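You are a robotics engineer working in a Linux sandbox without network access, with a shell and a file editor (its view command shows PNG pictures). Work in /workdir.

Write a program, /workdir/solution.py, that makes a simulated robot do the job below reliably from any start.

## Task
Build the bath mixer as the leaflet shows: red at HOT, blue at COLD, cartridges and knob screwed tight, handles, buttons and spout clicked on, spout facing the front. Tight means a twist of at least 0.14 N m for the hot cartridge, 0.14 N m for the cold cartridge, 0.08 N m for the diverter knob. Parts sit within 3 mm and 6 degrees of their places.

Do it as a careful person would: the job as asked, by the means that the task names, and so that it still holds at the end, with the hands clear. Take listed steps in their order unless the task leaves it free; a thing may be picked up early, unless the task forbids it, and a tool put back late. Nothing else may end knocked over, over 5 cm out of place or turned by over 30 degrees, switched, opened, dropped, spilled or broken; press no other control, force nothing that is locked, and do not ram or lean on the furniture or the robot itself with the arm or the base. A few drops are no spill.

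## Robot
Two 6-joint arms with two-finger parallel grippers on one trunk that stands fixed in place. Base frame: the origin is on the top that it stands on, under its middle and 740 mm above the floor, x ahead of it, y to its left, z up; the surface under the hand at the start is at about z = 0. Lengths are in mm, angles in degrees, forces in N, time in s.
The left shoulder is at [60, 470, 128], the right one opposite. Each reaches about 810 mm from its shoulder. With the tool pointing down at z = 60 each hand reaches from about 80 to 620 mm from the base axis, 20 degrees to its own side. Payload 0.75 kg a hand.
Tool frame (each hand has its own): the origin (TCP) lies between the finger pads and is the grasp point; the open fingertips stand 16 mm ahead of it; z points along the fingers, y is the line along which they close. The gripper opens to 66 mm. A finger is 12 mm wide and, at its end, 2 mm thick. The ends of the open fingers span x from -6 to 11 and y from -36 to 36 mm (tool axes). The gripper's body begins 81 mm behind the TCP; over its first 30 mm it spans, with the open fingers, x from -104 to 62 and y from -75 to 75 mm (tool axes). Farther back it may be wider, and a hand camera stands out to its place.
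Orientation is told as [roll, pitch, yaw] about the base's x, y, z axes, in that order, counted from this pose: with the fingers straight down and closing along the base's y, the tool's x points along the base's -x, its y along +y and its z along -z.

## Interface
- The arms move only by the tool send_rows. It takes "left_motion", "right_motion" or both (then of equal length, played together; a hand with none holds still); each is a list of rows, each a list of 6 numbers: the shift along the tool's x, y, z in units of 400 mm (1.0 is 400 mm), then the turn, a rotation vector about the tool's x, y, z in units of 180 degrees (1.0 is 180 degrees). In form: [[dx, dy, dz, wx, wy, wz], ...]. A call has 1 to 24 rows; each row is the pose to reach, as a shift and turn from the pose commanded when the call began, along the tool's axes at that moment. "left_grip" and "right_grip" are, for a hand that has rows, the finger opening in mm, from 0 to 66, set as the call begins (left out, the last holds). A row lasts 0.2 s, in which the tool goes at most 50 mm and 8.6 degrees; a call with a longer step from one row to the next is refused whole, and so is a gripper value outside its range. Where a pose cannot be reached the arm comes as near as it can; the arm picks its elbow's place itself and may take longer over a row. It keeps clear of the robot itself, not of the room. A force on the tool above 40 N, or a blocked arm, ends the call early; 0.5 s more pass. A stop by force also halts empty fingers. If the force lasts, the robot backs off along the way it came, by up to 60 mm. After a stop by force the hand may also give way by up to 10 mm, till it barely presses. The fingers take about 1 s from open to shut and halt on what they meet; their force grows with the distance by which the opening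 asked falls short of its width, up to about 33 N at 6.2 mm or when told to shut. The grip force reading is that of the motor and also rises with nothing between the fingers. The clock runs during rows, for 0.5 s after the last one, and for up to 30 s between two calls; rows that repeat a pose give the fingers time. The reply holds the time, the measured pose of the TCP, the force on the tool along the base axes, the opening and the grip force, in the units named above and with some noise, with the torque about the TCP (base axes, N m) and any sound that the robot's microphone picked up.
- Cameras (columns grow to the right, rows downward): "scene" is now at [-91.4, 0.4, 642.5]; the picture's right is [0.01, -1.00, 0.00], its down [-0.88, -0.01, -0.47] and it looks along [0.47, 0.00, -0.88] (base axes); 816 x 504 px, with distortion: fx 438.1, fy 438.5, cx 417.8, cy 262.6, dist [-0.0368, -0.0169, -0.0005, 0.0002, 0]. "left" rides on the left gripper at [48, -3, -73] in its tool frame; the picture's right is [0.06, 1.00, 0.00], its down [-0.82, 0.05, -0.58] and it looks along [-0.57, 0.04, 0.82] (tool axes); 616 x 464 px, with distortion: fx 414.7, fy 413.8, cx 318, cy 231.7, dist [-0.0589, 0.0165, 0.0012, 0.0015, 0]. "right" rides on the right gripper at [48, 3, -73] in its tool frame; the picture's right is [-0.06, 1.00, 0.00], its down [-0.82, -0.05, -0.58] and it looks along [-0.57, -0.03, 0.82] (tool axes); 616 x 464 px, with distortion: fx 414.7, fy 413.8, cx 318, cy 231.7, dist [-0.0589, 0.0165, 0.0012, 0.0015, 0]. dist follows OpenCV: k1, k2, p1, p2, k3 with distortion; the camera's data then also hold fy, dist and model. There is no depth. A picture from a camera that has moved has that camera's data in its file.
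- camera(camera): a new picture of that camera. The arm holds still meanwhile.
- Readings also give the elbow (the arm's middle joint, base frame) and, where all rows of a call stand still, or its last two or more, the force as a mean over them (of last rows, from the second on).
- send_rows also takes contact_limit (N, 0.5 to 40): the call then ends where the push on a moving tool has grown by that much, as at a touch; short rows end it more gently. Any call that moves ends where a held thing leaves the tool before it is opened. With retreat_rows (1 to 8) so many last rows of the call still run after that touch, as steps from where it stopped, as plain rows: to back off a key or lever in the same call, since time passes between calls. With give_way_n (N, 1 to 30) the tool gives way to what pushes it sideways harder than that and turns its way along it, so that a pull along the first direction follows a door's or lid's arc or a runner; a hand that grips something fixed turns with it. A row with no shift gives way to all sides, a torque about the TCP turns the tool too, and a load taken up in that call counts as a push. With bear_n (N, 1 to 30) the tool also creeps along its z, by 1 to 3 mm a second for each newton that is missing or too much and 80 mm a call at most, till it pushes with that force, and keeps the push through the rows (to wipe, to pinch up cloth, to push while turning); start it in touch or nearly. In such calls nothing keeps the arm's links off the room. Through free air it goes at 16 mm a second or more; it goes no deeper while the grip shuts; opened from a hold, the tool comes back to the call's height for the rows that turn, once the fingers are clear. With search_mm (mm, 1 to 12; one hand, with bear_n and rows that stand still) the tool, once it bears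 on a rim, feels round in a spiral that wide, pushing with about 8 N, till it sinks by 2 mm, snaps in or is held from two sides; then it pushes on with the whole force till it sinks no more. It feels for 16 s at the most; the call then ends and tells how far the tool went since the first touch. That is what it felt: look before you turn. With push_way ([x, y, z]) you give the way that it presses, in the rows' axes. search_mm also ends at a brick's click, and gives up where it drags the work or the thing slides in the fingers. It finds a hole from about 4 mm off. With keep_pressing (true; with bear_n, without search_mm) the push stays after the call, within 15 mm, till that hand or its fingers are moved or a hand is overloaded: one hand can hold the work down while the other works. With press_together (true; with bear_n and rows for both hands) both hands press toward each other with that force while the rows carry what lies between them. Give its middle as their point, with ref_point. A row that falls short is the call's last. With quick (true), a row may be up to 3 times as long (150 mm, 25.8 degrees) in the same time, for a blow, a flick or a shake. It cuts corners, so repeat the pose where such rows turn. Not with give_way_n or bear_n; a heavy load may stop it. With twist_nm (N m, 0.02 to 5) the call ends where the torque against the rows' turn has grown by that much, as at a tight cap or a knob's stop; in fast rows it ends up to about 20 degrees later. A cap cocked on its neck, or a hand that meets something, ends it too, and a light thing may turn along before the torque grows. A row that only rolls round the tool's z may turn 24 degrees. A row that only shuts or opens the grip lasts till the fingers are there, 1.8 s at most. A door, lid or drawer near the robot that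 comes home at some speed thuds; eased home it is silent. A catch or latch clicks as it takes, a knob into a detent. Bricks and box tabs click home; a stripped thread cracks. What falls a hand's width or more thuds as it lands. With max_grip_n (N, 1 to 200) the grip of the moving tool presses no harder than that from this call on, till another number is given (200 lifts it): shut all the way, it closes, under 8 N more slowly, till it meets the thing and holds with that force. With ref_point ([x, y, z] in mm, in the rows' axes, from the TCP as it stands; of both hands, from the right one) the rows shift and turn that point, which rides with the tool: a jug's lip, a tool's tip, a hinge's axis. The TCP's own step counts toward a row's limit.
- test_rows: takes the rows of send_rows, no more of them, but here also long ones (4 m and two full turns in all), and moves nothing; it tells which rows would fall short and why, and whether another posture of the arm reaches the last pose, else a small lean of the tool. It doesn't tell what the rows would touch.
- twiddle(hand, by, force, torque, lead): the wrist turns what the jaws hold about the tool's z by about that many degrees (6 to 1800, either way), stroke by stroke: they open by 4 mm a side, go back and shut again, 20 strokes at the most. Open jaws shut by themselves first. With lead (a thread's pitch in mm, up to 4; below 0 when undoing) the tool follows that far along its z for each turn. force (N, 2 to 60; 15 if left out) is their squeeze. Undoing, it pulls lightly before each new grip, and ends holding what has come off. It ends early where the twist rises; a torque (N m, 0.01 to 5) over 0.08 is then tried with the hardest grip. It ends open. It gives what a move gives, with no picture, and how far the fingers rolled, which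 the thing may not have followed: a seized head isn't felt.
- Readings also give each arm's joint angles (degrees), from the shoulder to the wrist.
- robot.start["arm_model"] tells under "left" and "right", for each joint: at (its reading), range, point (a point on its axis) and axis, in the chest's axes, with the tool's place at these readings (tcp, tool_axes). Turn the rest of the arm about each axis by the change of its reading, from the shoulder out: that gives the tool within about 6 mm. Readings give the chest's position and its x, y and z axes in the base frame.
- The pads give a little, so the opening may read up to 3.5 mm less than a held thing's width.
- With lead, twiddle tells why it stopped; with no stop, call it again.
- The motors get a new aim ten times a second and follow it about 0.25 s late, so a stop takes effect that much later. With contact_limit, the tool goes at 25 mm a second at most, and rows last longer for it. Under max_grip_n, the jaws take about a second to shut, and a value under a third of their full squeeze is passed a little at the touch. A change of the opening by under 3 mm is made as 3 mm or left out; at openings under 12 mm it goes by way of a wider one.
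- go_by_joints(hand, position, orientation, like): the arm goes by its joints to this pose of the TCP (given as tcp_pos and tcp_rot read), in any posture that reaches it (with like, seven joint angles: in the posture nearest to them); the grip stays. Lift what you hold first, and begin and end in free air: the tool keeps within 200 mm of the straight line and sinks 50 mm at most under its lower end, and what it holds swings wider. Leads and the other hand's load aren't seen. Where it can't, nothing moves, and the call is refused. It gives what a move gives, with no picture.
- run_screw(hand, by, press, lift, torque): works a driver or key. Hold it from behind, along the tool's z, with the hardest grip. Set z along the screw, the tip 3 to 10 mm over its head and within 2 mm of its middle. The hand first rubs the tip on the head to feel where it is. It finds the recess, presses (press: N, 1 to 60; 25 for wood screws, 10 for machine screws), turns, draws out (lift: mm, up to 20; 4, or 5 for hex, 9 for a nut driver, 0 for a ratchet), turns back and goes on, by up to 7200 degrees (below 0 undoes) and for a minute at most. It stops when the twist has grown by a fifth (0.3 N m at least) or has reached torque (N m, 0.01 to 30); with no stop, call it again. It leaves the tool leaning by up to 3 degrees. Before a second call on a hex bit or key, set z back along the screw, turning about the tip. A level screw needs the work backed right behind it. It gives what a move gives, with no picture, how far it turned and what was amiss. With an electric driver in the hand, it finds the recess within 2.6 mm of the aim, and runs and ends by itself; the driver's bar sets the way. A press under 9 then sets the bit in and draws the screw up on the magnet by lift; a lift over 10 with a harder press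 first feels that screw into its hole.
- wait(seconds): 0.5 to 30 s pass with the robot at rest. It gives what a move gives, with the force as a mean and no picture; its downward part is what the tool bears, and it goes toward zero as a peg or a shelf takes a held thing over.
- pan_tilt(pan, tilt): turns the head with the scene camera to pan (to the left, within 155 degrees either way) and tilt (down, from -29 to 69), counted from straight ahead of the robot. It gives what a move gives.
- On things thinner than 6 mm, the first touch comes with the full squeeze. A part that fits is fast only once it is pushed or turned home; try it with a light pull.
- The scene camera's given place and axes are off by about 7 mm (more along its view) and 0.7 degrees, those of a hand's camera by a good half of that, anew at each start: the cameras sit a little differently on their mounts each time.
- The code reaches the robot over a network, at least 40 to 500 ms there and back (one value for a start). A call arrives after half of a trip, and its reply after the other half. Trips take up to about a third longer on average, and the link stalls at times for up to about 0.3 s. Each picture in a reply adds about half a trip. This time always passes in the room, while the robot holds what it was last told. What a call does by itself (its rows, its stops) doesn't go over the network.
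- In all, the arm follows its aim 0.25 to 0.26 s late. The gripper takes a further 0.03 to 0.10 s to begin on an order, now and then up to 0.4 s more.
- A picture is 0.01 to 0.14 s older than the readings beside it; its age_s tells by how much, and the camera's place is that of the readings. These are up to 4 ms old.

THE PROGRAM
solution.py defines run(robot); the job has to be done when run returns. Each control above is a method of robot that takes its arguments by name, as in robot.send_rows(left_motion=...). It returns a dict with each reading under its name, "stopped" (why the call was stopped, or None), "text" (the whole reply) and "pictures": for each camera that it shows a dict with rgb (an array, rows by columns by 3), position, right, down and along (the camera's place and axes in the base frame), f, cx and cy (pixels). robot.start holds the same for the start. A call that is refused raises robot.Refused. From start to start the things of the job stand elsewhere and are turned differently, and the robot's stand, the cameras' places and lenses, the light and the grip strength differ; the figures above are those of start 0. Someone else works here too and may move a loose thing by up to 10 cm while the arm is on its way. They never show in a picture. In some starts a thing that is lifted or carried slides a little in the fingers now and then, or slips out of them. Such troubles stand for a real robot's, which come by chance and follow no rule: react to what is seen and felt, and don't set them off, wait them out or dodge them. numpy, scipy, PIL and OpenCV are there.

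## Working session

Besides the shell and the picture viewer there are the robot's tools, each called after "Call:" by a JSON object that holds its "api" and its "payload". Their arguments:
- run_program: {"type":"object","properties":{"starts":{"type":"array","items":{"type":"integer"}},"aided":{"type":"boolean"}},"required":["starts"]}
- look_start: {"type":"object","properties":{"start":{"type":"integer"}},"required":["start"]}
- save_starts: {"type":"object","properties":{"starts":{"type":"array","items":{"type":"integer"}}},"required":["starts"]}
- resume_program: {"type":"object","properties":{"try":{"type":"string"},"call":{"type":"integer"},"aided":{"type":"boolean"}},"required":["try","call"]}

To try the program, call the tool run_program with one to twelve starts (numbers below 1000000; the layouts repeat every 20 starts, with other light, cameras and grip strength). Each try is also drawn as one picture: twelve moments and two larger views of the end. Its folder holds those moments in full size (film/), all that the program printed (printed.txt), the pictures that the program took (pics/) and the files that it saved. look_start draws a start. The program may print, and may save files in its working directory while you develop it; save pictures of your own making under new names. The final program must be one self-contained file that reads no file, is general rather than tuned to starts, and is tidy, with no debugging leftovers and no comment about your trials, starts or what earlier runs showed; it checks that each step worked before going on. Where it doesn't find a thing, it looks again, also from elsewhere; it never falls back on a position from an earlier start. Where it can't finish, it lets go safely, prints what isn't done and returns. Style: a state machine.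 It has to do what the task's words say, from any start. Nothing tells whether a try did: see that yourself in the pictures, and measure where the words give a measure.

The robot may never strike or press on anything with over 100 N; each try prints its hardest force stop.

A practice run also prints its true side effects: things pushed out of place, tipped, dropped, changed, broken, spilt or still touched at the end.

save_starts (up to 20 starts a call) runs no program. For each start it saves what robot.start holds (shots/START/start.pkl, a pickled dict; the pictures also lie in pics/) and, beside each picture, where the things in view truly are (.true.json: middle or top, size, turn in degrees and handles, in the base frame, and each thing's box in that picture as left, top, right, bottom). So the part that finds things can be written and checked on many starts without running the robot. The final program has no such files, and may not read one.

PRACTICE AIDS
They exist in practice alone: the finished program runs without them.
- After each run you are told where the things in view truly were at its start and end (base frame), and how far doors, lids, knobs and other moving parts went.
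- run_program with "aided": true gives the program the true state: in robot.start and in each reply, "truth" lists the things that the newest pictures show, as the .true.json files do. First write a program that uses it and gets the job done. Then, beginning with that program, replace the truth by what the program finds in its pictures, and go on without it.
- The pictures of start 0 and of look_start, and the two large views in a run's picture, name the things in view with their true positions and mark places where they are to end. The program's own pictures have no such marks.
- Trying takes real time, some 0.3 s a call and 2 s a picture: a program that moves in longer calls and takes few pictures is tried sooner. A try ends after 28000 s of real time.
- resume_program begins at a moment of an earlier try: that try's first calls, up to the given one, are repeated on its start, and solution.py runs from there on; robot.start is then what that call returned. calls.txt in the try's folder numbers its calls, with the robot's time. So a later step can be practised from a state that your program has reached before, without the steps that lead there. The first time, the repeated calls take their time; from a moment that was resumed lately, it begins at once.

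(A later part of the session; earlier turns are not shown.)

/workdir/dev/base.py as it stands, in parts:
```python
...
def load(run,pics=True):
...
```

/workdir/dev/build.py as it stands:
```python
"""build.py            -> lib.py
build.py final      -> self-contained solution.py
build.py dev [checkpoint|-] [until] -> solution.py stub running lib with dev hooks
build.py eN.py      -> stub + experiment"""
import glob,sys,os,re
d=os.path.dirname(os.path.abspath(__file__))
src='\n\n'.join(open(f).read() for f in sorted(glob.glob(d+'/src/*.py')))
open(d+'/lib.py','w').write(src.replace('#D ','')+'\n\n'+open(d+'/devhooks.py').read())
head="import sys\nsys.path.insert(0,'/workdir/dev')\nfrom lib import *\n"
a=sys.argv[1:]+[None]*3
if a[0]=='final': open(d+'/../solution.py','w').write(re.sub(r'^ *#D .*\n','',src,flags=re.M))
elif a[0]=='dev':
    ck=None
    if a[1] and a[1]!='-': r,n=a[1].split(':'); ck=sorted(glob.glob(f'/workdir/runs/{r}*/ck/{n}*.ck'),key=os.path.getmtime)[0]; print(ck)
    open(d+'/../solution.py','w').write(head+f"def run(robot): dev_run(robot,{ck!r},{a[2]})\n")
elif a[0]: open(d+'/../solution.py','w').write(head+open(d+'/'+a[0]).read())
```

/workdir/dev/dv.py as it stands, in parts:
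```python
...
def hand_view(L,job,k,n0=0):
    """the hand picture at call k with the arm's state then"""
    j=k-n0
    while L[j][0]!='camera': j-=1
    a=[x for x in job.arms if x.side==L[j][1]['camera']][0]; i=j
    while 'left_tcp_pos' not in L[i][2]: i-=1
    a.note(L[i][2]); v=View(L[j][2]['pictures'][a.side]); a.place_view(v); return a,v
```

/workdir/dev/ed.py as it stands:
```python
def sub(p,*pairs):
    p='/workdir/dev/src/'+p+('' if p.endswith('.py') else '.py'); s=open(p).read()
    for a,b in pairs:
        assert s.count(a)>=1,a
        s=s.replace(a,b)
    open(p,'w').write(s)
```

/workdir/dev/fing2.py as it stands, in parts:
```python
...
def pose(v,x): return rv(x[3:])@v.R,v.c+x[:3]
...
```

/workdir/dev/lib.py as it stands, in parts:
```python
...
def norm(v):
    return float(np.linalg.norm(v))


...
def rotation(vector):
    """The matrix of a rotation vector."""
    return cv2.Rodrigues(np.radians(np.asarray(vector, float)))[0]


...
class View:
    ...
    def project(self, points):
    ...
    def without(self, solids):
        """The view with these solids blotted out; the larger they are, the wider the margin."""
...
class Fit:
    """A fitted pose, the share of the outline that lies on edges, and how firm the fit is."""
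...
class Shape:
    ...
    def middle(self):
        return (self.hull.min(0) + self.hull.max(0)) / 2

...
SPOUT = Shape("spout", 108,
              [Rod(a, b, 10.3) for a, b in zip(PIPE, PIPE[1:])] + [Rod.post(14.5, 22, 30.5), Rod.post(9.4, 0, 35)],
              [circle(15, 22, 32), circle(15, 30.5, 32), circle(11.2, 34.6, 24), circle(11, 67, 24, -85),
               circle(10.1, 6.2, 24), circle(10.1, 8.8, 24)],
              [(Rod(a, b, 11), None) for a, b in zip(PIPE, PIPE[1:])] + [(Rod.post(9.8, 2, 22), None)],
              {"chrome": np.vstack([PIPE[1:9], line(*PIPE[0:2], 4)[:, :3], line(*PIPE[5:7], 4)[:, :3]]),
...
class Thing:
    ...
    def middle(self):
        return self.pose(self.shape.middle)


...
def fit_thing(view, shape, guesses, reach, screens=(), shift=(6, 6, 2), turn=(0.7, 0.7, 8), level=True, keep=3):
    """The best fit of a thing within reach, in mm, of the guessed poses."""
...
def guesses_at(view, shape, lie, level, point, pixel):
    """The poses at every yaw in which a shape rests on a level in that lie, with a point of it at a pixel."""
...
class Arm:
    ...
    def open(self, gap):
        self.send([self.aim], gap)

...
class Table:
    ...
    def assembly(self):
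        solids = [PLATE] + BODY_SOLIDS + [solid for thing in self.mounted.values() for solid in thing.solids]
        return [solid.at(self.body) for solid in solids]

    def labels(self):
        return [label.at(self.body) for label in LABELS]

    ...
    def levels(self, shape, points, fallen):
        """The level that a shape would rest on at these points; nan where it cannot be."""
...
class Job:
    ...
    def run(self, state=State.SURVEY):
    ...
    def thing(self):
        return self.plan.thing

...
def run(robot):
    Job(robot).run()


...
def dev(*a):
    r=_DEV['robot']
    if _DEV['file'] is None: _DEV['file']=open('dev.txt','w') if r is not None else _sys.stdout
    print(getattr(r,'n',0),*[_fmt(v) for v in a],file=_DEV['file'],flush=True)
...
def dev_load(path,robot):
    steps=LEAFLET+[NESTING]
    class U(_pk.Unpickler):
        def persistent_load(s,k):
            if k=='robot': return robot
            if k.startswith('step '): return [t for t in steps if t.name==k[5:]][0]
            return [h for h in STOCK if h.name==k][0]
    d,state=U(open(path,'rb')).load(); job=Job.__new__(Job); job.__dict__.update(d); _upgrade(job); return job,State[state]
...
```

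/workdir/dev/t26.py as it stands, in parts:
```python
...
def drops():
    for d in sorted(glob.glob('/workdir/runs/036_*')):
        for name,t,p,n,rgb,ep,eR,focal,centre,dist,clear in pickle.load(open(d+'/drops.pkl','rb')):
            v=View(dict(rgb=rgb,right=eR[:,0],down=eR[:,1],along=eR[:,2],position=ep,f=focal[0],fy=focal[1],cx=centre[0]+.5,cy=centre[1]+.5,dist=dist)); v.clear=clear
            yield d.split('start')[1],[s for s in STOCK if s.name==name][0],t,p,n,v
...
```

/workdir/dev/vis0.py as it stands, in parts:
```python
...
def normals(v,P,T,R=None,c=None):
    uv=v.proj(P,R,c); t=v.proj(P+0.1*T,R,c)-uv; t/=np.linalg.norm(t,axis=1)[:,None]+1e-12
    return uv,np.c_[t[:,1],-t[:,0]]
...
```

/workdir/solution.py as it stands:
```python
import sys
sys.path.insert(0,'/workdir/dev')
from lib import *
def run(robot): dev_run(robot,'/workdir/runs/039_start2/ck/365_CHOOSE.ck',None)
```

```bash
cd /workdir/dev; sed -n 340,650p src/70_job.py
```

```text
                    raise Trouble("the hand camera does not find the body", State.SURVEY)
                arm.calibrate(fit, body)
        self.table.place_robot(self.arms)
        return State.SEARCH

    def search(self):
        if not all(arm.sightings for arm in self.arms):
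            return State.SURVEY
        for count, view in enumerate(self.head_views()):
            if count == 0:
                self.table.note_leaflet(view)
            self.table.confirm(view)
            self.table.survey(view)
            #D dev_table(self)
            enough = self.held is not None or self.placed or self.candidates()
            if enough and (count >= 2 or not any(self.table.missing(shape) for shape in STOCK)):
                break
        self.feel_held()
        return State.CHOOSE if self.held is not None or self.placed or self.candidates() else State.SCOUT

    def scout(self):
        self.table.refuted = []
        for arm in self.arms:
            out = heading(self.table.body.p - arm.chain.shoulder)
            inward = -np.sign(arm.chain.shoulder[1])
            arm.open(OPEN)
            for turn, radius in ((0, 440), (22, 330), (-22, 440), (-48, 340), (0, 220)):
                bearing = rotation((out + turn * inward) * Z)
                self.travel(arm, Pose(arm.chain.shoulder * [1, 1, 0] + bearing @ [radius, 0, 210], bearing @ DOWN))
                self.table.survey(arm.look(), [self.step.shape])
                #D dev_table(self)
                if self.candidates():
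                    return State.CHOOSE
        self.table.spilt, self.table.wary = True, False
        self.troubles += 3
        raise Trouble("the part is not in sight", State.SEARCH)

    def choose(self):
        step = self.step
        if step is None:
            return State.FINISH
        if self.placed:
            return State.CHECK
        if self.held is not None:
            self.plan_for_held()
            return State.CARRY
        if not self.candidates():
            return State.SEARCH
        self.plan_for(self.candidates()[0])
        return State.APPROACH

    def plan_for(self, thing):
        while plan := self.planner.mounting(self.step, thing) or self.planner.dragging(thing):
            tool = thing.pose @ plan.grip
            if plan.arm.clears_body(tool) and plan.arm.clears_body(backed_off(plan.arm, thing, tool)):
                self.plan = plan
                #D dev_plan(self)
                return
        self.forget(thing)
        raise Trouble("no hand can take the part", State.SEARCH)

    def plan_for_held(self):
        arm, thing, step, grip = self.arm, self.thing, self.step, self.held.inv()
        wanted = thing.colour != -step.colour or not step.colour
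        plan = self.planner.fitting(arm, thing, grip, step) if wanted and not thing.fallen else None
        if plan is None and not thing.fallen:
            plan = self.planner.relay(arm, thing, grip, 0, self.planner.finishes(step, thing, False))
        for tilt in stages(thing):
            plan = plan or self.planner.relay(arm, thing, grip, tilt)
        if plan is None:
            raise Trouble("no place for the part in the hand", State.SEARCH)
        self.plan = plan
        #D dev_plan(self)

    def forget(self, thing):
        self.table.drop(thing)
        self.table.refuted.append(thing)

    def approach(self):
        arm, thing = self.arm, self.thing
        self.travel(arm, overlook(arm, thing, self.plan.grip))
        arm.open(opening(thing.shape))
        view = arm.look()
        if not self.table.update(view, thing, 22):
            self.table.drop(thing)
            self.table.survey(view, [thing.shape])
            self.table.refuted.append(thing)
            #D dev_table(self)
            raise Trouble("the part is not as it was seen",
                          State.SEARCH if self.table.missing(thing.shape) else State.CHOOSE)
        if thing not in self.candidates()[:1]:
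            return State.CHOOSE
        self.plan_for(thing)
        return State.APPROACH if self.arm is not arm else State.DRAG if self.plan.gap else State.GRASP

    def drag(self):
        arm, thing, plan = self.arm, self.thing, self.plan
        way = plan.target.p - thing.pose.p
        self.come_over()
        arm.open(plan.gap)
        if self.descend(thing, plan.grip) < 5:
            arm.shut(DRAG_GRIP)
            arm.move(arm.tool.shifted(way + 2 * Z), 6)
            arm.open(plan.gap)
            thing.pose = thing.pose.shifted(way)
        arm.move(backed_off(arm, thing, arm.tool), 12)
        raise Trouble("the part had to be drawn clear", State.CHOOSE)

    def grasp(self):
        arm, thing, grip = self.arm, self.thing, self.plan.grip
        self.come_over()
        if thing not in self.candidates():
            return State.CHOOSE
        lift = self.planner.lift(thing)
        self.take(thing, grip)
        arm.move(arm.tool.shifted(lift * Z), 12)
        view = self.sight_held(-0.05)
        if thing.shape is SPOUT:
            # If it falls back, the jaws shut on its pipe again and feel nothing amiss.
            left, held = (refine(view, SPOUT.outline, pose, 1.5, 1, reaches=(4, 3, 2)).support
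                          for pose in (thing.pose, arm.tool @ self.held))
            if left > max(held + 0.1, 0.3):
                self.let_go(thing.pose)
                raise Trouble("the part did not come along", State.CHOOSE)
        return State.CARRY

    def carry(self):
        slid = self.plan.grip @ self.held
        if (norm(slid.p) > 3.5 or norm(rotation_vector(slid.R)) > 5
                or self.plan.step is self.step and self.thing.colour == -self.step.colour != 0):
            self.plan_for_held()
        arm, plan = self.arm, self.plan
        step = plan.step
        height = step.over - step.rest + HOVER if step else self.planner.lift(Thing(self.thing.shape, plan.target)) + 7
        self.travel(arm, aloft(arm, plan.target.shifted(height * Z) @ self.held.inv(), 0))
        return State.NEST if step is NESTING else State.INSERT if step else State.SET_DOWN

    def set_down(self):
        target = self.plan.target
        self.sight_held()
        self.lower(target.shifted(-1.5 * Z) @ self.held.inv(), 1.5)
        self.troubles += self.thing.moves > 1
        self.thing.moves += 1
        foot = (self.arm.tool @ self.held).p * [1, 1, 0]
        self.let_go(Pose(foot + target.p * Z, target.R) if target.tilt > 20 else Pose.upright(foot, target.yaw))
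        return State.CHOOSE if self.troubles <= MOST_TROUBLES else State.FINISH

    def nest(self):
        arm, block = self.arm, self.table.all_of(SPOUT_BLOCK)[0]
        depth, yaw = NESTING.entry - NESTING.rest, self.plan.target.yaw - block.pose.yaw
        # Past the hole, the camera sees it between the fingers.
        arm.move(aloft(arm, arm.tool.shifted(10 * Z + 26 * unit(arm.tool.R[:, 0] * [1, 1, 0])), 0), 12)
        if not self.table.update(self.sight_held(), block, 15, 0.3):
            raise Trouble("the block is not where it was", State.SEARCH)
        target = block.pose @ Pose.upright([*NESTING.at, NESTING.rest], yaw)
        tool = target @ self.held.inv()
        above = tool.shifted((depth + HOVER) * Z)
        arm.settle(above, 1.5, 4, 2)
        self.lower(tool, depth)
        if arm.height(tool) > 8:
            arm.seek(tool)
        if arm.height(tool) > 8:
            arm.relax()
            arm.move(above, 10)
            raise Trouble("the spout does not go into its block", State.NEST)
        self.let_go(target.shifted((NESTING.home - NESTING.rest) * Z))
        return State.CHOOSE

    def insert(self):
        arm, step = self.arm, self.plan.step
        depth, self.fast, arm.sounds = step.entry - step.rest, False, ""
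        # Feeling round would tip the long spout in the jaws, so it is set down lightly at one place after another.
        probing = step.shape is SPOUT
        for _ in range(3):
            tool = self.sight_target()
            above = tool.shifted((step.over + HOVER - step.rest) * Z)
            if norm((above.p - arm.tool.p)[:2]) < 4 and norm(rotation_vector(above.R @ arm.tool.R.T)) < 3:
                break
            if not arm.reaches(above) or not arm.reaches(tool):
                raise Trouble("the place is out of reach in this grip", State.CHOOSE)
            arm.settle(above, 1.5, 4, 2)
        if probing:
            tool = tool.shifted(self.plan.target.R @ PROBES[self.misses % len(PROBES)])
        self.lower(tool, depth, 4.5 if probing else 9)
        for last in (probing, True):
            tool = self.sight_target()
            short = arm.height(tool)
            #D dev('inserted', arm.tool.p - tool.p, arm.sounds)
            if short < 2.6 or self.clicked() or last and short < depth - 8:
                break
            if last:
                self.misses += 1
                arm.relax()
                arm.move(arm.tool.shifted(self.clearance() * Z), 10)
                raise Trouble(f"the part stopped {short:.0f} mm short", State.INSERT)
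            arm.seek(tool)
        self.seat = self.plan.target.p[2] - (step.rest - step.home)
        return State.SCREW if step.twist else State.PRESS if step.clicks else State.RELEASE

    def screw(self):
        """Runs the part down its thread in long strokes, to a little short of its seat."""
        arm, step = self.arm, self.step
        self.frictions = []
        arm.bear(arm.tool, 1, 2)
        arm.shut(RUN_GRIP)
        while (left := (self.plan.target.p[2] - self.seat) / step.pitch * 360 - 30) > 5:
            free = self.turn(min(left, 140 - arm.aim[5]), twist_nm=0.12)
            #D dev('stroke', left, arm.twist, arm.tool.p - (self.plan.target @ self.plan.grip).p, arm.gap, arm.reply['stopped'] and 'stopped')
            if not free:
                break
            self.frictions.append(arm.twist)
            if arm.aim[5] > 139:
                self.regrip(RUN_GRIP)
        return State.TIGHTEN

    def tighten(self):
        """Turns on in small steps till the twist, less the wrist's own friction, has twice been what is wanted."""
        arm, step = self.arm, self.step
        wanted = step.twist + float(np.clip(np.median(self.frictions or [0.05]), 0.02, 0.08))
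        self.regrip(TIGHT_GRIP)
        gap, twists = arm.gap, [0.0]
        while len(twists) < 160 and not self.fast:
            if arm.aim[5] > 160 or abs(arm.gap - gap) > 1.5:
                self.regrip(TIGHT_GRIP)
                gap = arm.gap
            self.turn(5 if twists[-1] < 0.6 * wanted else 2.5 if twists[-1] < wanted else 1)
            twists.append(arm.twist)
            #D dev('tighten', arm.q[5], arm.twist, wanted, arm.gap, arm.sounds)
            self.fast = twists[-1] > wanted and twists[-2] > wanted - 0.03
        return State.RELEASE

    def press(self):
        self.press_down()
        return State.RELEASE

    def push(self):
        arm, thing = self.arm, self.thing
        gap, height = thing.shape.crown
        arm.open(gap)
        self.lower(thing.pose.shifted((height - thing.shape.tips) * Z) @ self.plan.grip, 0)
        self.press_down()
        return State.RELEASE

    def release(self):
        self.let_go(self.plan.target)
        self.placed = True
        return State.CHECK

    def check(self):
        arm, step, thing, shape = self.arm, self.step, self.thing, self.step.shape
        body, home, seen = self.inspect()
        self.placed = False
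        if step.clicks:
            self.fast = self.fast and self.clicked()
        if seen is None and self.fast:
            seen = Thing(shape, home)
        #D dev('check', seen and seen.pose.p - home.p, seen and wrap(seen.pose.yaw - body.yaw, shape.period or 1), seen and seen.support, seen and seen.score, seen and seen.redness, self.fast)
        if seen is None:
            self.table.drop(thing)
            self.table.note_spill()
            raise Trouble("the part is not on the body", State.SEARCH)
        thing.pose = self.plan.target = seen.pose
        thing.moves += 1
        aside, high = norm((seen.pose.p - home.p)[:2]), seen.pose.p[2] - home.p[2]
        askew = abs(wrap(seen.pose.yaw - body.yaw, shape.period)) if step.clicks and shape.period else 0
        if aside > 2.6 or askew > 5 or high > max(step.entry - step.home - 2, 3):
            raise Trouble(f"the part is {aside:.0f} mm aside, {high:.0f} mm high, {askew:.0f} degrees askew",
                          State.CHOOSE)
        if step.twist and (high > 3 or not self.fast):
            self.take(thing, self.plan.grip)
            self.fast, self.seat = False, home.p[2] + 2
            raise Trouble("the part is not screwed home", State.SCREW)
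        if not self.fast and (step.clicks or high > 2.6):
            raise Trouble("the part is not pressed home", State.PUSH if shape.crown else State.CHOOSE)
        self.table.drop(thing)
        self.table.mounted[step] = Thing(shape, Pose.upright([*step.at, step.home], seen.pose.yaw - body.yaw))
        self.troubles = self.misses = 0
        print(f"{step.name}: mounted")
        return State.CHOOSE

    def finish(self):
        if self.held is not None:
            self.arm.move(self.arm.tool.shifted(self.planner.lift(self.thing) * Z), 10)
            self.plan = Plan(self.arm, self.thing, self.held.inv(), self.thing.pose, 0)     # back where it was
            return State.CARRY
        for arm in self.arms:
            self.park(arm)
        return State.END


def sight_on_body(view, step, home, screens):
    """The part of a step where it has been let go, at its home or above it; None if it is not there."""
    rises = np.arange(0, step.entry - step.home + 3, 3)
    if step.shape is SEAT:
        # A seat at home is too deep to be seen well, but it blackens the bore and leaves its far edge in sight.
        top = Pose.upright(home((PORT_TOP - step.home) * Z), heading(home.p - view.eye) - 72)
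        if refine(view, lambda eye: circle(10.5, -1.5)[:16], top, 0.4, 0.1, reaches=(3, 2)).support > 0.6:
            return Thing(SEAT, home) if np.sum(1 - view.match("black", top(corners(12, 7, -2)))) < 1.5 else None
        rises = rises[rises > 14]
    reach, shift = (6, (4, 4, 1)) if step.shape in (COLLAR, SEAT) else (2, (0.7, 0.7, 4))
    turns = wrap(np.arange(0, step.shape.period, 10), step.shape.period) if step.twist else [0]
    guesses = [home @ Pose.upright(rise * Z, turn) for rise in rises for turn in turns]
    seen = fit_thing(view, step.shape, guesses, reach, screens, shift, keep=5)
    return seen if seen.support > 0.4 else None


def run(robot):
    Job(robot).run()
```

```bash
cd /workdir/dev; for f in t31.py t33.py t47.py t26.py; do echo "== $f"; cat $f; done; echo == devhooks; cat devhooks.py; echo == ed; cat ed.py
```

```text
== t31.py
from t26 import *
ims=[];ks=[]
for r,sh,t,p,n,v in sorted(drops(),key=lambda d:(d[1].name,d[2]['tilt'])):
    if len(sys.argv)>1 and not any(a in sh.name for a in sys.argv[1].split(',')): continue
    px=v.project(p+10*Z); res=[]
    lev=max(t['centre'][2]-t['size'][2]/2,0) if 0 else 0
    for vec in (0*Y,)+sh.fallen:
        g=guesses_at(v,sh,rotation(vec),lev,sh.middle,px)
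        res.append(fit_thing(v,sh,g,22,(),(6,6,3),(3,3,8) if 10<norm(vec)<170 else (.7,.7,8),keep=5))
    b=max(res,key=lambda s:s.score+s.evidence)
    print('%-8s %s:%d T%3.0f z%2.0f |'%(sh.name[:8],r,n,t['tilt'],t['centre'][2]),' '.join('%s%.0f:%.2f/%.2f'%('*' if s is b else '',s.pose.tilt,s.support,s.score) for s in res))
    if t['tilt']>5: ims.append(crop(v,p,draw(v,outline_at(v,sh.outline,b.pose),z=1.6),1.6,h=75)); ks.append('%s:%d %d>%d'%(r,n,t['tilt'],b.pose.tilt))
montage(ims,ks,6,'/workdir/pics/a.png',1)
== t33.py
"""regression: APPROACH / GRASP looks of logged runs with the present update()"""
from hv import *
import io, multiprocessing as mp
def one(run):
    L=load(run); n0=int(open(run+'/dev.txt').readline().split()[0]); out=[]
    old={int(l.split()[0]):l.split(']')[1].split() for l in open(run+'/dev.txt') if ' seen [' in l}
    fs=sorted(glob.glob(run+'/ck/*.ck'),key=lambda f:(int(os.path.basename(f).split('_')[0]),os.path.getmtime(f)))
    for f,g in zip(fs,fs[1:]):
        st=os.path.basename(f).split('_',1)[1][:-3]
        if st not in sys.argv[2].split(','): continue
        job,_=dev_load(f,None); k=int(os.path.basename(f).split('_')[0])+1; th=job.thing
        if len(sys.argv)>3 and not any(a in th.shape.name for a in sys.argv[3].split(',')): continue
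        while k-n0<len(L) and L[k-n0][0]!='camera': k+=1
        if k not in old or k>int(os.path.basename(g).split('_')[0]): continue
        a,v=hand_view(L,job,k,n0); lib._DEV['file']=s=io.StringIO(); t0=th.pose.tilt; t=time.time()
        ok=job.table.update(v,th,22 if st=='APPROACH' else 6); lines=s.getvalue().splitlines()
        nxt=dev_load(g,None)[0]
        seen=[l for l in lines if ' seen ' in l][-1].split(']')[1].split(); lies=[l.split('lies ')[1] for l in lines if ' lies ' in l]
        out.append(dict(run=run[-11:],k=k,st=st,name=th.shape.name,ok=ok,t0=t0,t1=th.pose.tilt,old=float(old[k][1]),new=float(seen[1]),lies=lies[-1] if lies else '',d=th.pose.p-nxt.thing.pose.p,dt=time.time()-t))
    return out
if __name__=='__main__':
    runs=sorted(r for p in sys.argv[1].split(',') for r in glob.glob('/workdir/runs/'+p+'*'))
    res=[o for r in mp.Pool(2).map(one,runs,1) for o in r]; pickle.dump(res,open('reg.pkl','wb'))
    for key in sorted({(o['st'],o['name']) for o in res}):
        g=[o for o in res if (o['st'],o['name'])==key and o['old']>.45]
        if not g: continue
        marg=[float(o['lies'].split()[1])-max([float(x.split(':')[1]) for x in o['lies'].split()[2:] if abs(float(x.split(':')[0])-o['t0'])>15] or [0]) for o in g if o['lies']]
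        print(*key,len(g),'old',np.percentile([o['old'] for o in g],[0,50]),'new',np.percentile([o['new'] for o in g],[0,50]),'d',np.median([o['d'] for o in g],0),'margin',np.percentile(marg or [0],[0,10,50]),'dt %.1f'%np.mean([o['dt'] for o in g]))
    for o in res:
        if o['ok']!=(o['old']>.45) or abs(o['t0']-o['t1'])>15: print(o['run'],o['k'],o['st'],o['name'],o['ok'],o['old'],o['new'],o['lies'])
== t47.py
from hv import *
run,L,n0=open_run('042_start2'); ims=[]
for k in (699,701):
    job=ck_at(run,k); a,v=hand_view(L,job,k,n0); t=job.thing; c=v.project(t.middle).astype(int)*4
    crop=lambda im:im[max(c[1]-240,0):c[1]+240,c[0]-260:c[0]+260]
    ims.append(crop(draw(v,np.zeros((0,6)),z=4)))
    for tip in (0,180):
        g=SHROUD.resting(rotation(tip*Y)).shifted(t.middle*[1,1,0]); f=fit_thing(v,SHROUD,[g],6,(),(6,6,3),(2,2,8),keep=5); print(k,tip,f.support,f.score,f.middle)
        ims.append(crop(draw(v,outline_at(v,SHROUD.outline,f.pose),(255,0,0),z=4)))
ims=[cv2.resize(i,(520,480)) for i in ims]
montage(ims,list('abcdef'),3,'/workdir/pics/a.png',1)
== t26.py
from hv import *
def drops():
    for d in sorted(glob.glob('/workdir/runs/036_*')):
        for name,t,p,n,rgb,ep,eR,focal,centre,dist,clear in pickle.load(open(d+'/drops.pkl','rb')):
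            v=View(dict(rgb=rgb,right=eR[:,0],down=eR[:,1],along=eR[:,2],position=ep,f=focal[0],fy=focal[1],cx=centre[0]+.5,cy=centre[1]+.5,dist=dist)); v.clear=clear
            yield d.split('start')[1],[s for s in STOCK if s.name==name][0],t,p,n,v
def crop(v,p,im=None,z=1,h=62):
    u,w=((v.project(p+12*Z)+.5)*z).astype(int); im=v.rgb if im is None else im; h=int(h*z)
    return np.pad(im,((h,h),(h,h),(0,0)))[max(w,0):max(w,0)+2*h,max(u,0):max(u,0)+2*h]
if __name__=='__main__':
    ims=[];ks=[]
    for r,sh,t,p,n,v in sorted(drops(),key=lambda d:(d[1].name,d[2]['tilt'])):
        if t['tilt']==0 and sh is not COLLAR and sh is not SEAT: continue
        ims.append(crop(v,p,h=85)); ks.append('%s:%d %d'%(r,n,t['tilt']))
    montage(ims,ks,7,'/workdir/pics/a.png',1.35)
== devhooks
import pickle as _pk, os as _os, json as _json, sys as _sys
_DEV={'robot':None,'file':None}
def _fmt(v):
    if isinstance(v,(float,np.floating)): return '%.2f'%v if abs(v)<3 else '%.1f'%v
    if isinstance(v,(np.ndarray,list)): return '['+' '.join('%.1f'%x for x in np.ravel(v))+']'
    return str(v)
def dev(*a):
    r=_DEV['robot']
    if _DEV['file'] is None: _DEV['file']=open('dev.txt','w') if r is not None else _sys.stdout
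    print(getattr(r,'n',0),*[_fmt(v) for v in a],file=_DEV['file'],flush=True)
def dev_reply(arm):
    r=arm.reply; dev('reply t',r['time_s'],r[arm.side+'_wrist_force'],arm.gap,' | '.join(l[:110] for l in r['text'].split('\n') if not l.startswith(('left_','right_','time_s','chest','head')) and 'allow a turn' not in l))
def dev_table(job):
    dev('table',job.table.body.p,' '.join('%s%d(%.0f,%.0f%s)'%(t.shape.name.split()[-1][:3],100*t.score,*t.pose.p[:2],',T%.0f'%t.pose.tilt if t.pose.tilt>10 else '') for t in job.table.loose),'MISSING',*[s.name for s in STOCK if job.table.missing(s)])
def dev_plan(job):
    plan=job.plan; dev('plan',plan.arm.side,plan.step and plan.step.name,plan.cost,plan.thing.pose.p,plan.target.p,plan.arm.joints(plan.thing.pose@plan.grip).round(),plan.arm.joints(plan.target@plan.grip).round(),'lean',angle_between(plan.grip.R[:,2],-Z),'tilt',plan.thing.pose.tilt,plan.target.tilt)
class _P(_pk.Pickler):
    def persistent_id(s,o):
        if o is _DEV['robot']: return 'robot'
        if isinstance(o,Shape): return o.name
        if isinstance(o,Step): return 'step '+o.name
def dev_state(job,state):
    r=_DEV['robot']
    if r is None: return state
    dev('--',state.name,job.step.name if job.step else '','t',max(a.reply['time_s'] for a in job.arms))
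    _os.makedirs('ck',exist_ok=True); _P(open('ck/%d_%s.ck'%(r.n,state.name),'wb')).dump((job.__dict__,state.name))
    return state
def dev_load(path,robot):
    steps=LEAFLET+[NESTING]
    class U(_pk.Unpickler):
        def persistent_load(s,k):
            if k=='robot': return robot
            if k.startswith('step '): return [t for t in steps if t.name==k[5:]][0]
            return [h for h in STOCK if h.name==k][0]
    d,state=U(open(path,'rb')).load(); job=Job.__new__(Job); job.__dict__.update(d); _upgrade(job); return job,State[state]
def dev_run(robot,resume=None,until=None):
    from base import Log
    robot=_DEV['robot']=Log(robot)
    if resume:
        job,state=dev_load(resume,robot); robot.n=int(_os.path.basename(resume).split('_')[0])
    else: job,state=Job(robot),State.SURVEY
    if until: job.steps=job.steps[until if isinstance(until,slice) else slice(until)]
    import builtins
    globals()['print']=lambda *a,**k:(builtins.print(*a,**k),None if k else dev('PRINT',*a))
    job.run(state)

def _upgrade(job):
    d=job.__dict__; d.pop('step',None); d.pop('thing',None); d.setdefault('fast',False)
    t=job.table.__dict__
    if 'carried' not in t:
        t.update(carried=[],refuted=[],spilt=False)
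        if job.plan: job.plan.step=job.step if job.plan.final else None
        if job.held is not None: job.table.loose.remove(job.thing); job.table.carried=[job.thing]
    if 'misses' not in d:
        d['misses']=0; d['placed']=False
    for a in job.arms: a.__dict__.setdefault('barred',[]); a.__dict__.setdefault('sounds',''); a.__dict__.setdefault('push',0)
    d.setdefault('seat',job.plan.target.p[2]-(job.plan.step.rest-job.plan.step.home) if job.plan and job.plan.step else 0.0); d.setdefault('frictions',[])

    t.setdefault('wary',t['spilt']); job.table.place_robot(job.arms)
== ed
def sub(p,*pairs):
    p='/workdir/dev/src/'+p+('' if p.endswith('.py') else '.py'); s=open(p).read()
    for a,b in pairs:
        assert s.count(a)>=1,a
        s=s.replace(a,b)
    open(p,'w').write(s)
```

```bash
cd /workdir/dev; export OMP_NUM_THREADS=1; python3 build.py; python3 t47.py; cat hv.py | head -50
```

```text
699 0 0.7142857142857143 0.5767567242894854 [336.63 204.81  15.7 ]
699 180 0.8529411764705882 0.5419419425375321 [336.66 204.78  15.2 ]
701 0 0.7115384615384616 0.501720952299925 [336.67 204.67  15.72]
701 180 0.8118811881188119 0.38583052158355713 [336.68 204.66  15.42]
"""hv.py run call[,call..] [zoom] [crop]: hand pictures with the held/handled thing's outline as in the next checkpoint"""
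from dv import *
import lib,glob,sys,os
lib._DEV['file']=open('/dev/null','w')
def ck_at(run,k,before=False):
    fs=sorted(glob.glob(run+'/ck/*.ck'),key=lambda f:(int(os.path.basename(f).split('_')[0]),os.path.getmtime(f)))
    n=lambda f:int(os.path.basename(f).split('_')[0])
    return dev_load([f for f in fs if n(f)<k][-1] if before else [f for f in fs if n(f)>=k][0],None)[0]
def open_run(r):
    run=glob.glob('/workdir/runs/'+r+'*')[0]; return run,load(run),int(open(run+'/dev.txt').readline().split()[0])
if __name__=='__main__':
    run,L,n0=open_run(sys.argv[1]); ks=[int(k) for k in sys.argv[2].split(',')]; z=float(sys.argv[3]) if len(sys.argv)>3 else 1
    c=[int(int(v)*z) for v in sys.argv[4].split(',')] if len(sys.argv)>4 else [0,0,9999,9999]; ims=[]
    for k in ks:
        job=ck_at(run,k); a,v=hand_view(L,job,k,n0); pose=a.tool@job.held if job.held is not None else job.thing.pose
        v.rgb=((v.rgb/255.)**.75*255).astype(np.uint8)
        ims.append(draw(v,outline_at(v,job.thing.shape.outline,pose),z=z)[c[1]:c[3],c[0]:c[2]])
    montage(ims,ks,int(sys.argv[5]) if len(sys.argv)>5 else 2,'/workdir/pics/a.png',1)
```

View /workdir/pics/a.png

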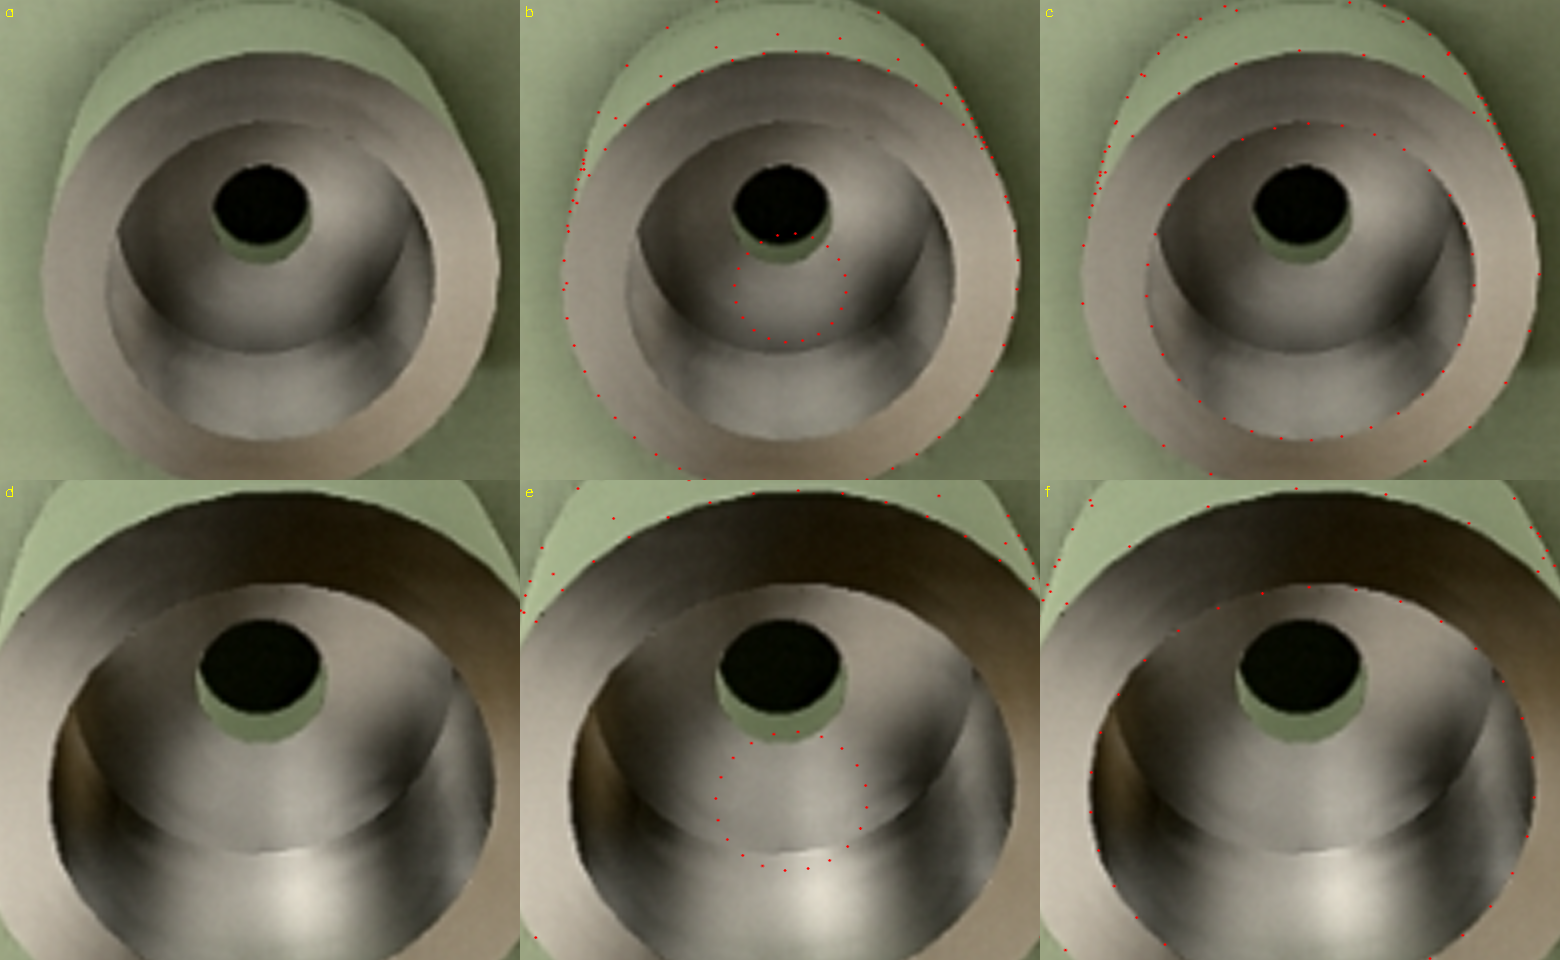

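```bash
cd /workdir/dev; export OMP_NUM_THREADS=1; cp -r src src_042; cat > /tmp/p.py <<'E'
from ed import sub
sub('20_vision',('''    """A fitted pose, the share of the outline that lies on edges, and how firm the fit is."""
    pose: Pose
    support: float = 0.0
    count: int = 0
    information: np.ndarray = None
''','''    """A fitted pose, the pixels and normals of its outline, which of them lie on edges, and how firm it is."""
    pose: Pose
    pixels: np.ndarray = field(default_factory=lambda: np.zeros((0, 2)))
    normals: np.ndarray = field(default_factory=lambda: np.zeros((0, 2)))
    hits: np.ndarray = field(default_factory=lambda: np.zeros(0, bool))
    information: np.ndarray = None

    @property
    def count(self):
        return len(self.hits)

    @property
    def support(self):
        return float(self.hits.sum() / max(self.count, 1))

    def support_beyond(self, other):
        """The support of those parts of the outline that the other fit does not have too."""
        offsets = self.pixels[:, None] - other.pixels
        shared = ((np.abs((offsets * self.normals[:, None]).sum(2)) < 1.5) & (np.linalg.norm(offsets, axis=2) < 13)
                  & (np.abs(self.normals @ other.normals.T) > 0.9)).any(1)
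        return (self.hits[~shared].sum() + 2) / (np.sum(~shared) + 4)
'''),
('fit = Fit(pose, float(np.mean((np.abs(miss) < 1.0) & (clarity > 0.25))), len(miss), information)',
 'fit = Fit(pose, now, normals, (np.abs(miss) < 1.0) & (clarity > 0.25), information)'))
sub('35_parts',('''    redness: float = 0.0        # above''','''    fit: Fit = None
    redness: float = 0.0        # above'''))
sub('36_finding',('float(np.mean(shares or [0])), shown * fit.support)','float(np.mean(shares or [0])), shown * fit.support, fit)'),
('default=Thing(shape, guesses[0]),\n               key=lambda thing: thing.merit)','key=lambda thing: thing.merit,\n               default=Thing(shape, guesses[0], fit=Fit(guesses[0])))'))
E
PYTHONPATH=. python3 /tmp/p.py; grep -n "Fit(\|\.support\b.*=\|Thing(" src/*.py | grep -v "#D" | cut -c1-170; python3 build.py
cat > t48.py <<'E'
"""rival lies: merit lead and own-support lead of the true lie over the best other lie"""
from t26 import *
import multiprocessing as mp
def lies(v,sh,px,screens=(),lev=0):
    return [fit_thing(v,sh,guesses_at(v,sh,rotation(vec),lev,sh.middle,px),22,screens,(6,6,3),(2,2,8),keep=5) for vec in (0*Y,)+sh.fallen]
def rec(tag,sh,tilt,res):
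    return dict(tag=tag,name=sh.name,tilt=tilt,tilts=[s.pose.tilt for s in res],merit=[s.merit for s in res],own=[[a.fit.support_beyond(b.fit) for b in res] for a in res])
def one(run):
    out=[]
    if run=='drops':
        for r,sh,t,p,n,v in drops():
            if sh.fallen: out.append(rec('%s:%d'%(r,n),sh,t['tilt'],lies(v,sh,v.project(p+10*Z))))
        return out
    L=load(run); n0=int(open(run+'/dev.txt').readline().split()[0])
    old={int(l.split()[0]):l.split(']')[1].split() for l in open(run+'/dev.txt') if ' seen [' in l}
    fs=sorted(glob.glob(run+'/ck/*.ck'),key=lambda f:(int(os.path.basename(f).split('_')[0]),os.path.getmtime(f)))
    for f,g in zip(fs,fs[1:]):
        if 'APPROACH' not in f: continue
        job,_=dev_load(f,None); k=int(os.path.basename(f).split('_')[0])+1; th=job.thing
        while k-n0<len(L) and L[k-n0][0]!='camera': k+=1
        if k not in old or k>int(os.path.basename(g).split('_')[0]) or float(old[k][1])<.45 or th.shape is SPOUT: continue
        a,v=hand_view(L,job,k,n0); T=job.table
        screens=T.leaflet+T.assembly()+[s for o in T.loose if o is not th for s in o.solids]
        v=v.without(T.labels()); res=[]
        for tip in (0*Y,)+th.shape.fallen:
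            lev=T.levels(th.shape,th.middle[None],norm(tip)>0)[0]
            if np.isfinite(lev): res.append(fit_thing(v,th.shape,guesses_at(v,th.shape,rotation(tip),lev,th.shape.middle,v.project(th.middle)),22,screens,(6,6,3),(2,2,8),keep=5))
        if len(res)>1: out.append(rec('%s:%d'%(run[-11:],k),th.shape,th.pose.tilt,res))
    return out
if __name__=='__main__':
    runs=['drops']+sorted(r for p in ('028_','032_','035_') for r in glob.glob('/workdir/runs/'+p+'*') if glob.glob(r+'/log*.pkl'))
    pickle.dump([o for r in mp.Pool(2).map(one,runs,1) for o in r],open('lies.pkl','wb'))
E
time python3 t48.py 2>&1 | tail -5
```

```text
src/20_vision.py:258:    fit = Fit(pose)
src/20_vision.py:264:            return Fit(pose)
src/20_vision.py:283:        fit = Fit(pose, now, normals, (np.abs(miss) < 1.0) & (clarity > 0.25), information)
src/30_body.py:48:    best = max(fits, key=lambda fit: fit.support, default=Fit(body))
src/30_body.py:66:    return max(fits, key=lambda fit: fit.support * fit.count, default=Fit(Pose()))
src/36_finding.py:9:    thing = Thing(shape, fit.pose, shown * fit.support * float(np.mean(shares or [0])), shown * fit.support, fit)
src/36_finding.py:23:               default=Thing(shape, guesses[0], fit=Fit(guesses[0])))
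src/60_planning.py:119:        tool, there = pose @ grip, Thing(thing.shape, pose)
src/60_planning.py:124:        tool, there = target.shifted(1.5 * Z) @ grip, Thing(thing.shape, target)
src/60_planning.py:187:                there = Thing(thing.shape, thing.shape.resting(rotation(yaw * Z) @ lie).shifted(spot))
src/70_job.py:473:        height = step.over - step.rest + HOVER if step else self.planner.lift(Thing(self.thing.shape, plan.target)) + 7
src/70_job.py:595:            seen = Thing(shape, home)
src/70_job.py:615:        self.table.mounted[step] = Thing(shape, Pose.upright([*step.at, step.home], seen.pose.yaw - body.yaw))
src/70_job.py:637:            return Thing(SEAT, home) if np.sum(1 - view.match("black", top(corners(12, 7, -2)))) < 1.5 else None
real	1m5.094s
user	2m3.130s
sys	0m1.007s
```

```bash
cd /workdir/dev; cat > t49.py <<'E'
import pickle,numpy as np,sys
R=pickle.load(open('lies.pkl','rb'))
for name in sorted({r['name'] for r in R}):
    rows=[]
    for r in R:
        if r['name']!=name: continue
        ok=[i for i,t in enumerate(r['tilts']) if abs(t-r['tilt'])<25]
        if not ok: continue
        i=max(ok,key=lambda i:r['merit'][i])
        for j,t in enumerate(r['tilts']):
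            if abs(t-r['tilt'])>=25: rows.append((r['merit'][i]-r['merit'][j],r['own'][i][j]-r['own'][j][i],r['tag'],r['tilt'],t,r['merit'][i]))
    a=np.array([x[:2] for x in rows])
    print(name,len(rows),'merit lead',np.percentile(a[:,0],[0,5,50]).round(2),'own lead',np.percentile(a[:,1],[0,5,50]).round(2),'sum',np.percentile(a.sum(1),[0,5,50]).round(2))
    for x in sorted(rows,key=lambda x:x[0]+x[1]):
        if x[0]<.15 or x[0]+x[1]<.3: print('    %.2f %.2f %s true %.0f rival %.0f merit %.2f'%x)
E
python3 t49.py
```

```text
button 54 merit lead [-0.04  0.26  0.69] own lead [0.13 0.25 0.76] sum [0.15 0.53 1.46]
    -0.04 0.19 8:67 true 0 rival 47 merit 1.25
cartridge 43 merit lead [0.67 0.72 1.29] own lead [0.44 0.56 0.64] sum [1.23 1.3  1.91]
collar 36 merit lead [-0.07  0.01  0.74] own lead [0.15 0.22 0.52] sum [0.16 0.25 1.29]
    0.01 0.15 035_start69:719 true 0 rival 179 merit 1.73
    -0.07 0.26 032_start55:701 true 0 rival 180 merit 1.82
    0.06 0.21 035_start66:692 true 0 rival 180 merit 1.81
    0.07 0.22 032_start59:682 true 0 rival 180 merit 1.71
    0.07 0.25 032_start57:698 true 0 rival 179 merit 1.82
    0.11 0.22 0:58 true 0 rival 180 merit 1.76
    0.11 0.25 035_start68:706 true 0 rival 180 merit 1.82
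    0.07 0.29 032_start51:722 true 0 rival 180 merit 1.81
    0.14 0.25 035_start69:752 true 0 rival 179 merit 1.70
    -0.01 0.43 028_start40:587 true 0 rival 179 merit 1.60
    0.14 0.32 035_start74:729 true 0 rival 180 merit 1.82
    0.11 0.43 035_start60:680 true 0 rival 180 merit 1.71
diverter knob 85 merit lead [0.24 0.55 0.79] own lead [0.11 0.29 0.54] sum [0.37 0.82 1.34]
handle 118 merit lead [0.23 0.33 0.71] own lead [-0.04  0.09  0.35] sum [0.28 0.43 1.06]
    0.32 -0.04 035_start69:540 true 0 rival 178 merit 1.24
shroud 80 merit lead [0.28 0.35 0.7 ] own lead [0.3  0.45 0.63] sum [0.57 0.92 1.36]
valve seat 45 merit lead [0.49 0.67 0.86] own lead [0.38 0.7  0.77] sum [0.87 1.44 1.65]
```

```bash
cd /workdir/dev; python3 - <<'E'
import pickle,numpy as np
for r in pickle.load(open('lies.pkl','rb')):
    if r['tilt']>20 and r['name'] in('collar','shroud'): print(r['tag'],r['name'],round(r['tilt']),np.round(r['tilts']),np.round(r['merit'],2),'own 0v180 %.2f 180v0 %.2f'%(r['own'][0][-1],r['own'][-1][0]))
E
cat > /tmp/p.py <<'E'
from ed import sub
sub('50_table',('''        return max([seen, *fits], key=lambda fit: fit.merit + 0.12 * (fit is seen))
''','''        for rival in sorted(fits, key=lambda fit: -fit.merit):
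            # Two lies may have most of their outline in common; what tells them apart counts again.
            lead = rival.fit.support_beyond(seen.fit) - seen.fit.support_beyond(rival.fit)
            if rival.merit + (lead if abs(rival.pose.tilt - seen.pose.tilt) > 25 else -0.12) > seen.merit:
                seen = rival
        return seen
'''),('if that fits clearly better','if that fits better'))
E
PYTHONPATH=. python3 /tmp/p.py; python3 build.py; sed -i "s#for r in glob.glob('/workdir/runs/'+p+'\*'))#for r in glob.glob('/workdir/runs/'+p+'*') if glob.glob(r+'/log*.pkl'))#" t33.py; OMP_NUM_THREADS=1 python3 t33.py 035_,028_,032_,042_ APPROACH
```

```text
10:57 collar 180 [  1.  90. 180.] [1.48 0.24 1.78] own 0v180 0.07 180v0 0.50
10:122 shroud 90 [  1.  90. 178.] [0.36 0.67 0.39] own 0v180 0.13 180v0 0.18
10:221 shroud 180 [  1.  90. 179.] [1.05 0.44 1.43] own 0v180 0.10 180v0 0.92
4:80 collar 180 [  1.  90. 180.] [1.52 0.17 1.82] own 0v180 0.07 180v0 0.50
6:57 collar 180 [  1.  90. 180.] [1.49 0.33 1.78] own 0v180 0.07 180v0 0.50
8:100 collar 180 [  1.  92. 180.] [1.49 0.18 1.8 ] own 0v180 0.07 180v0 0.50
APPROACH button 39 old [0.81 0.88] new [0.81 0.88] d [0. 0. 0.] margin [0.37 0.49 1.83] dt 0.4
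APPROACH cartridge 56 old [0.63 0.76] new [0.67 0.8 ] d [ 0.    0.   -0.02] margin [0.34 0.97 1.46] dt 0.6
APPROACH collar 14 old [0.85 0.91] new [0.85 0.9 ] d [0.02 0.   0.05] margin [-0.08  0.01  0.1 ] dt 0.5
APPROACH diverter knob 25 old [0.91 0.94] new [0.71 0.75] d [ 0.9  -0.2  -0.42] margin [0.61 0.65 0.74] dt 0.9
APPROACH handle 36 old [0.59 0.67] new [0.59 0.67] d [0. 0. 0.] margin [0.3  0.39 0.53] dt 1.1
APPROACH shroud 38 old [0.63 0.81] new [0.63 0.81] d [0. 0. 0.] margin [0.28 0.42 0.59] dt 0.6
APPROACH spout 12 old [0.62 0.78] new [0.62 0.77] d [0. 0. 0.] margin [0.87 0.9  1.04] dt 0.4
APPROACH valve seat 42 old [0.86 0.91] new [0.86 0.91] d [0. 0. 0.] margin [0.61 0.76 0.89] dt 0.4
028_start56 203 APPROACH cartridge True 0.23 0.25 0.08 0.50 1:0.46 96:1.47 96:1.69
028_start56 242 APPROACH cartridge True 0.25 0.25 0.15 0.49 1:0.39 96:1.20 96:1.67
028_start56 277 APPROACH cartridge True 0.26 0.27 0.20 0.52 1:0.42 97:1.11 96:1.52
032_start49 396 APPROACH diverter knob True 0.25 0.32 68.1 0.54 0:0.59 66:0.60 90:0.92 179:0.43
/042_start2 699 APPROACH shroud True 0.74 0.91 0.34 1.82
```

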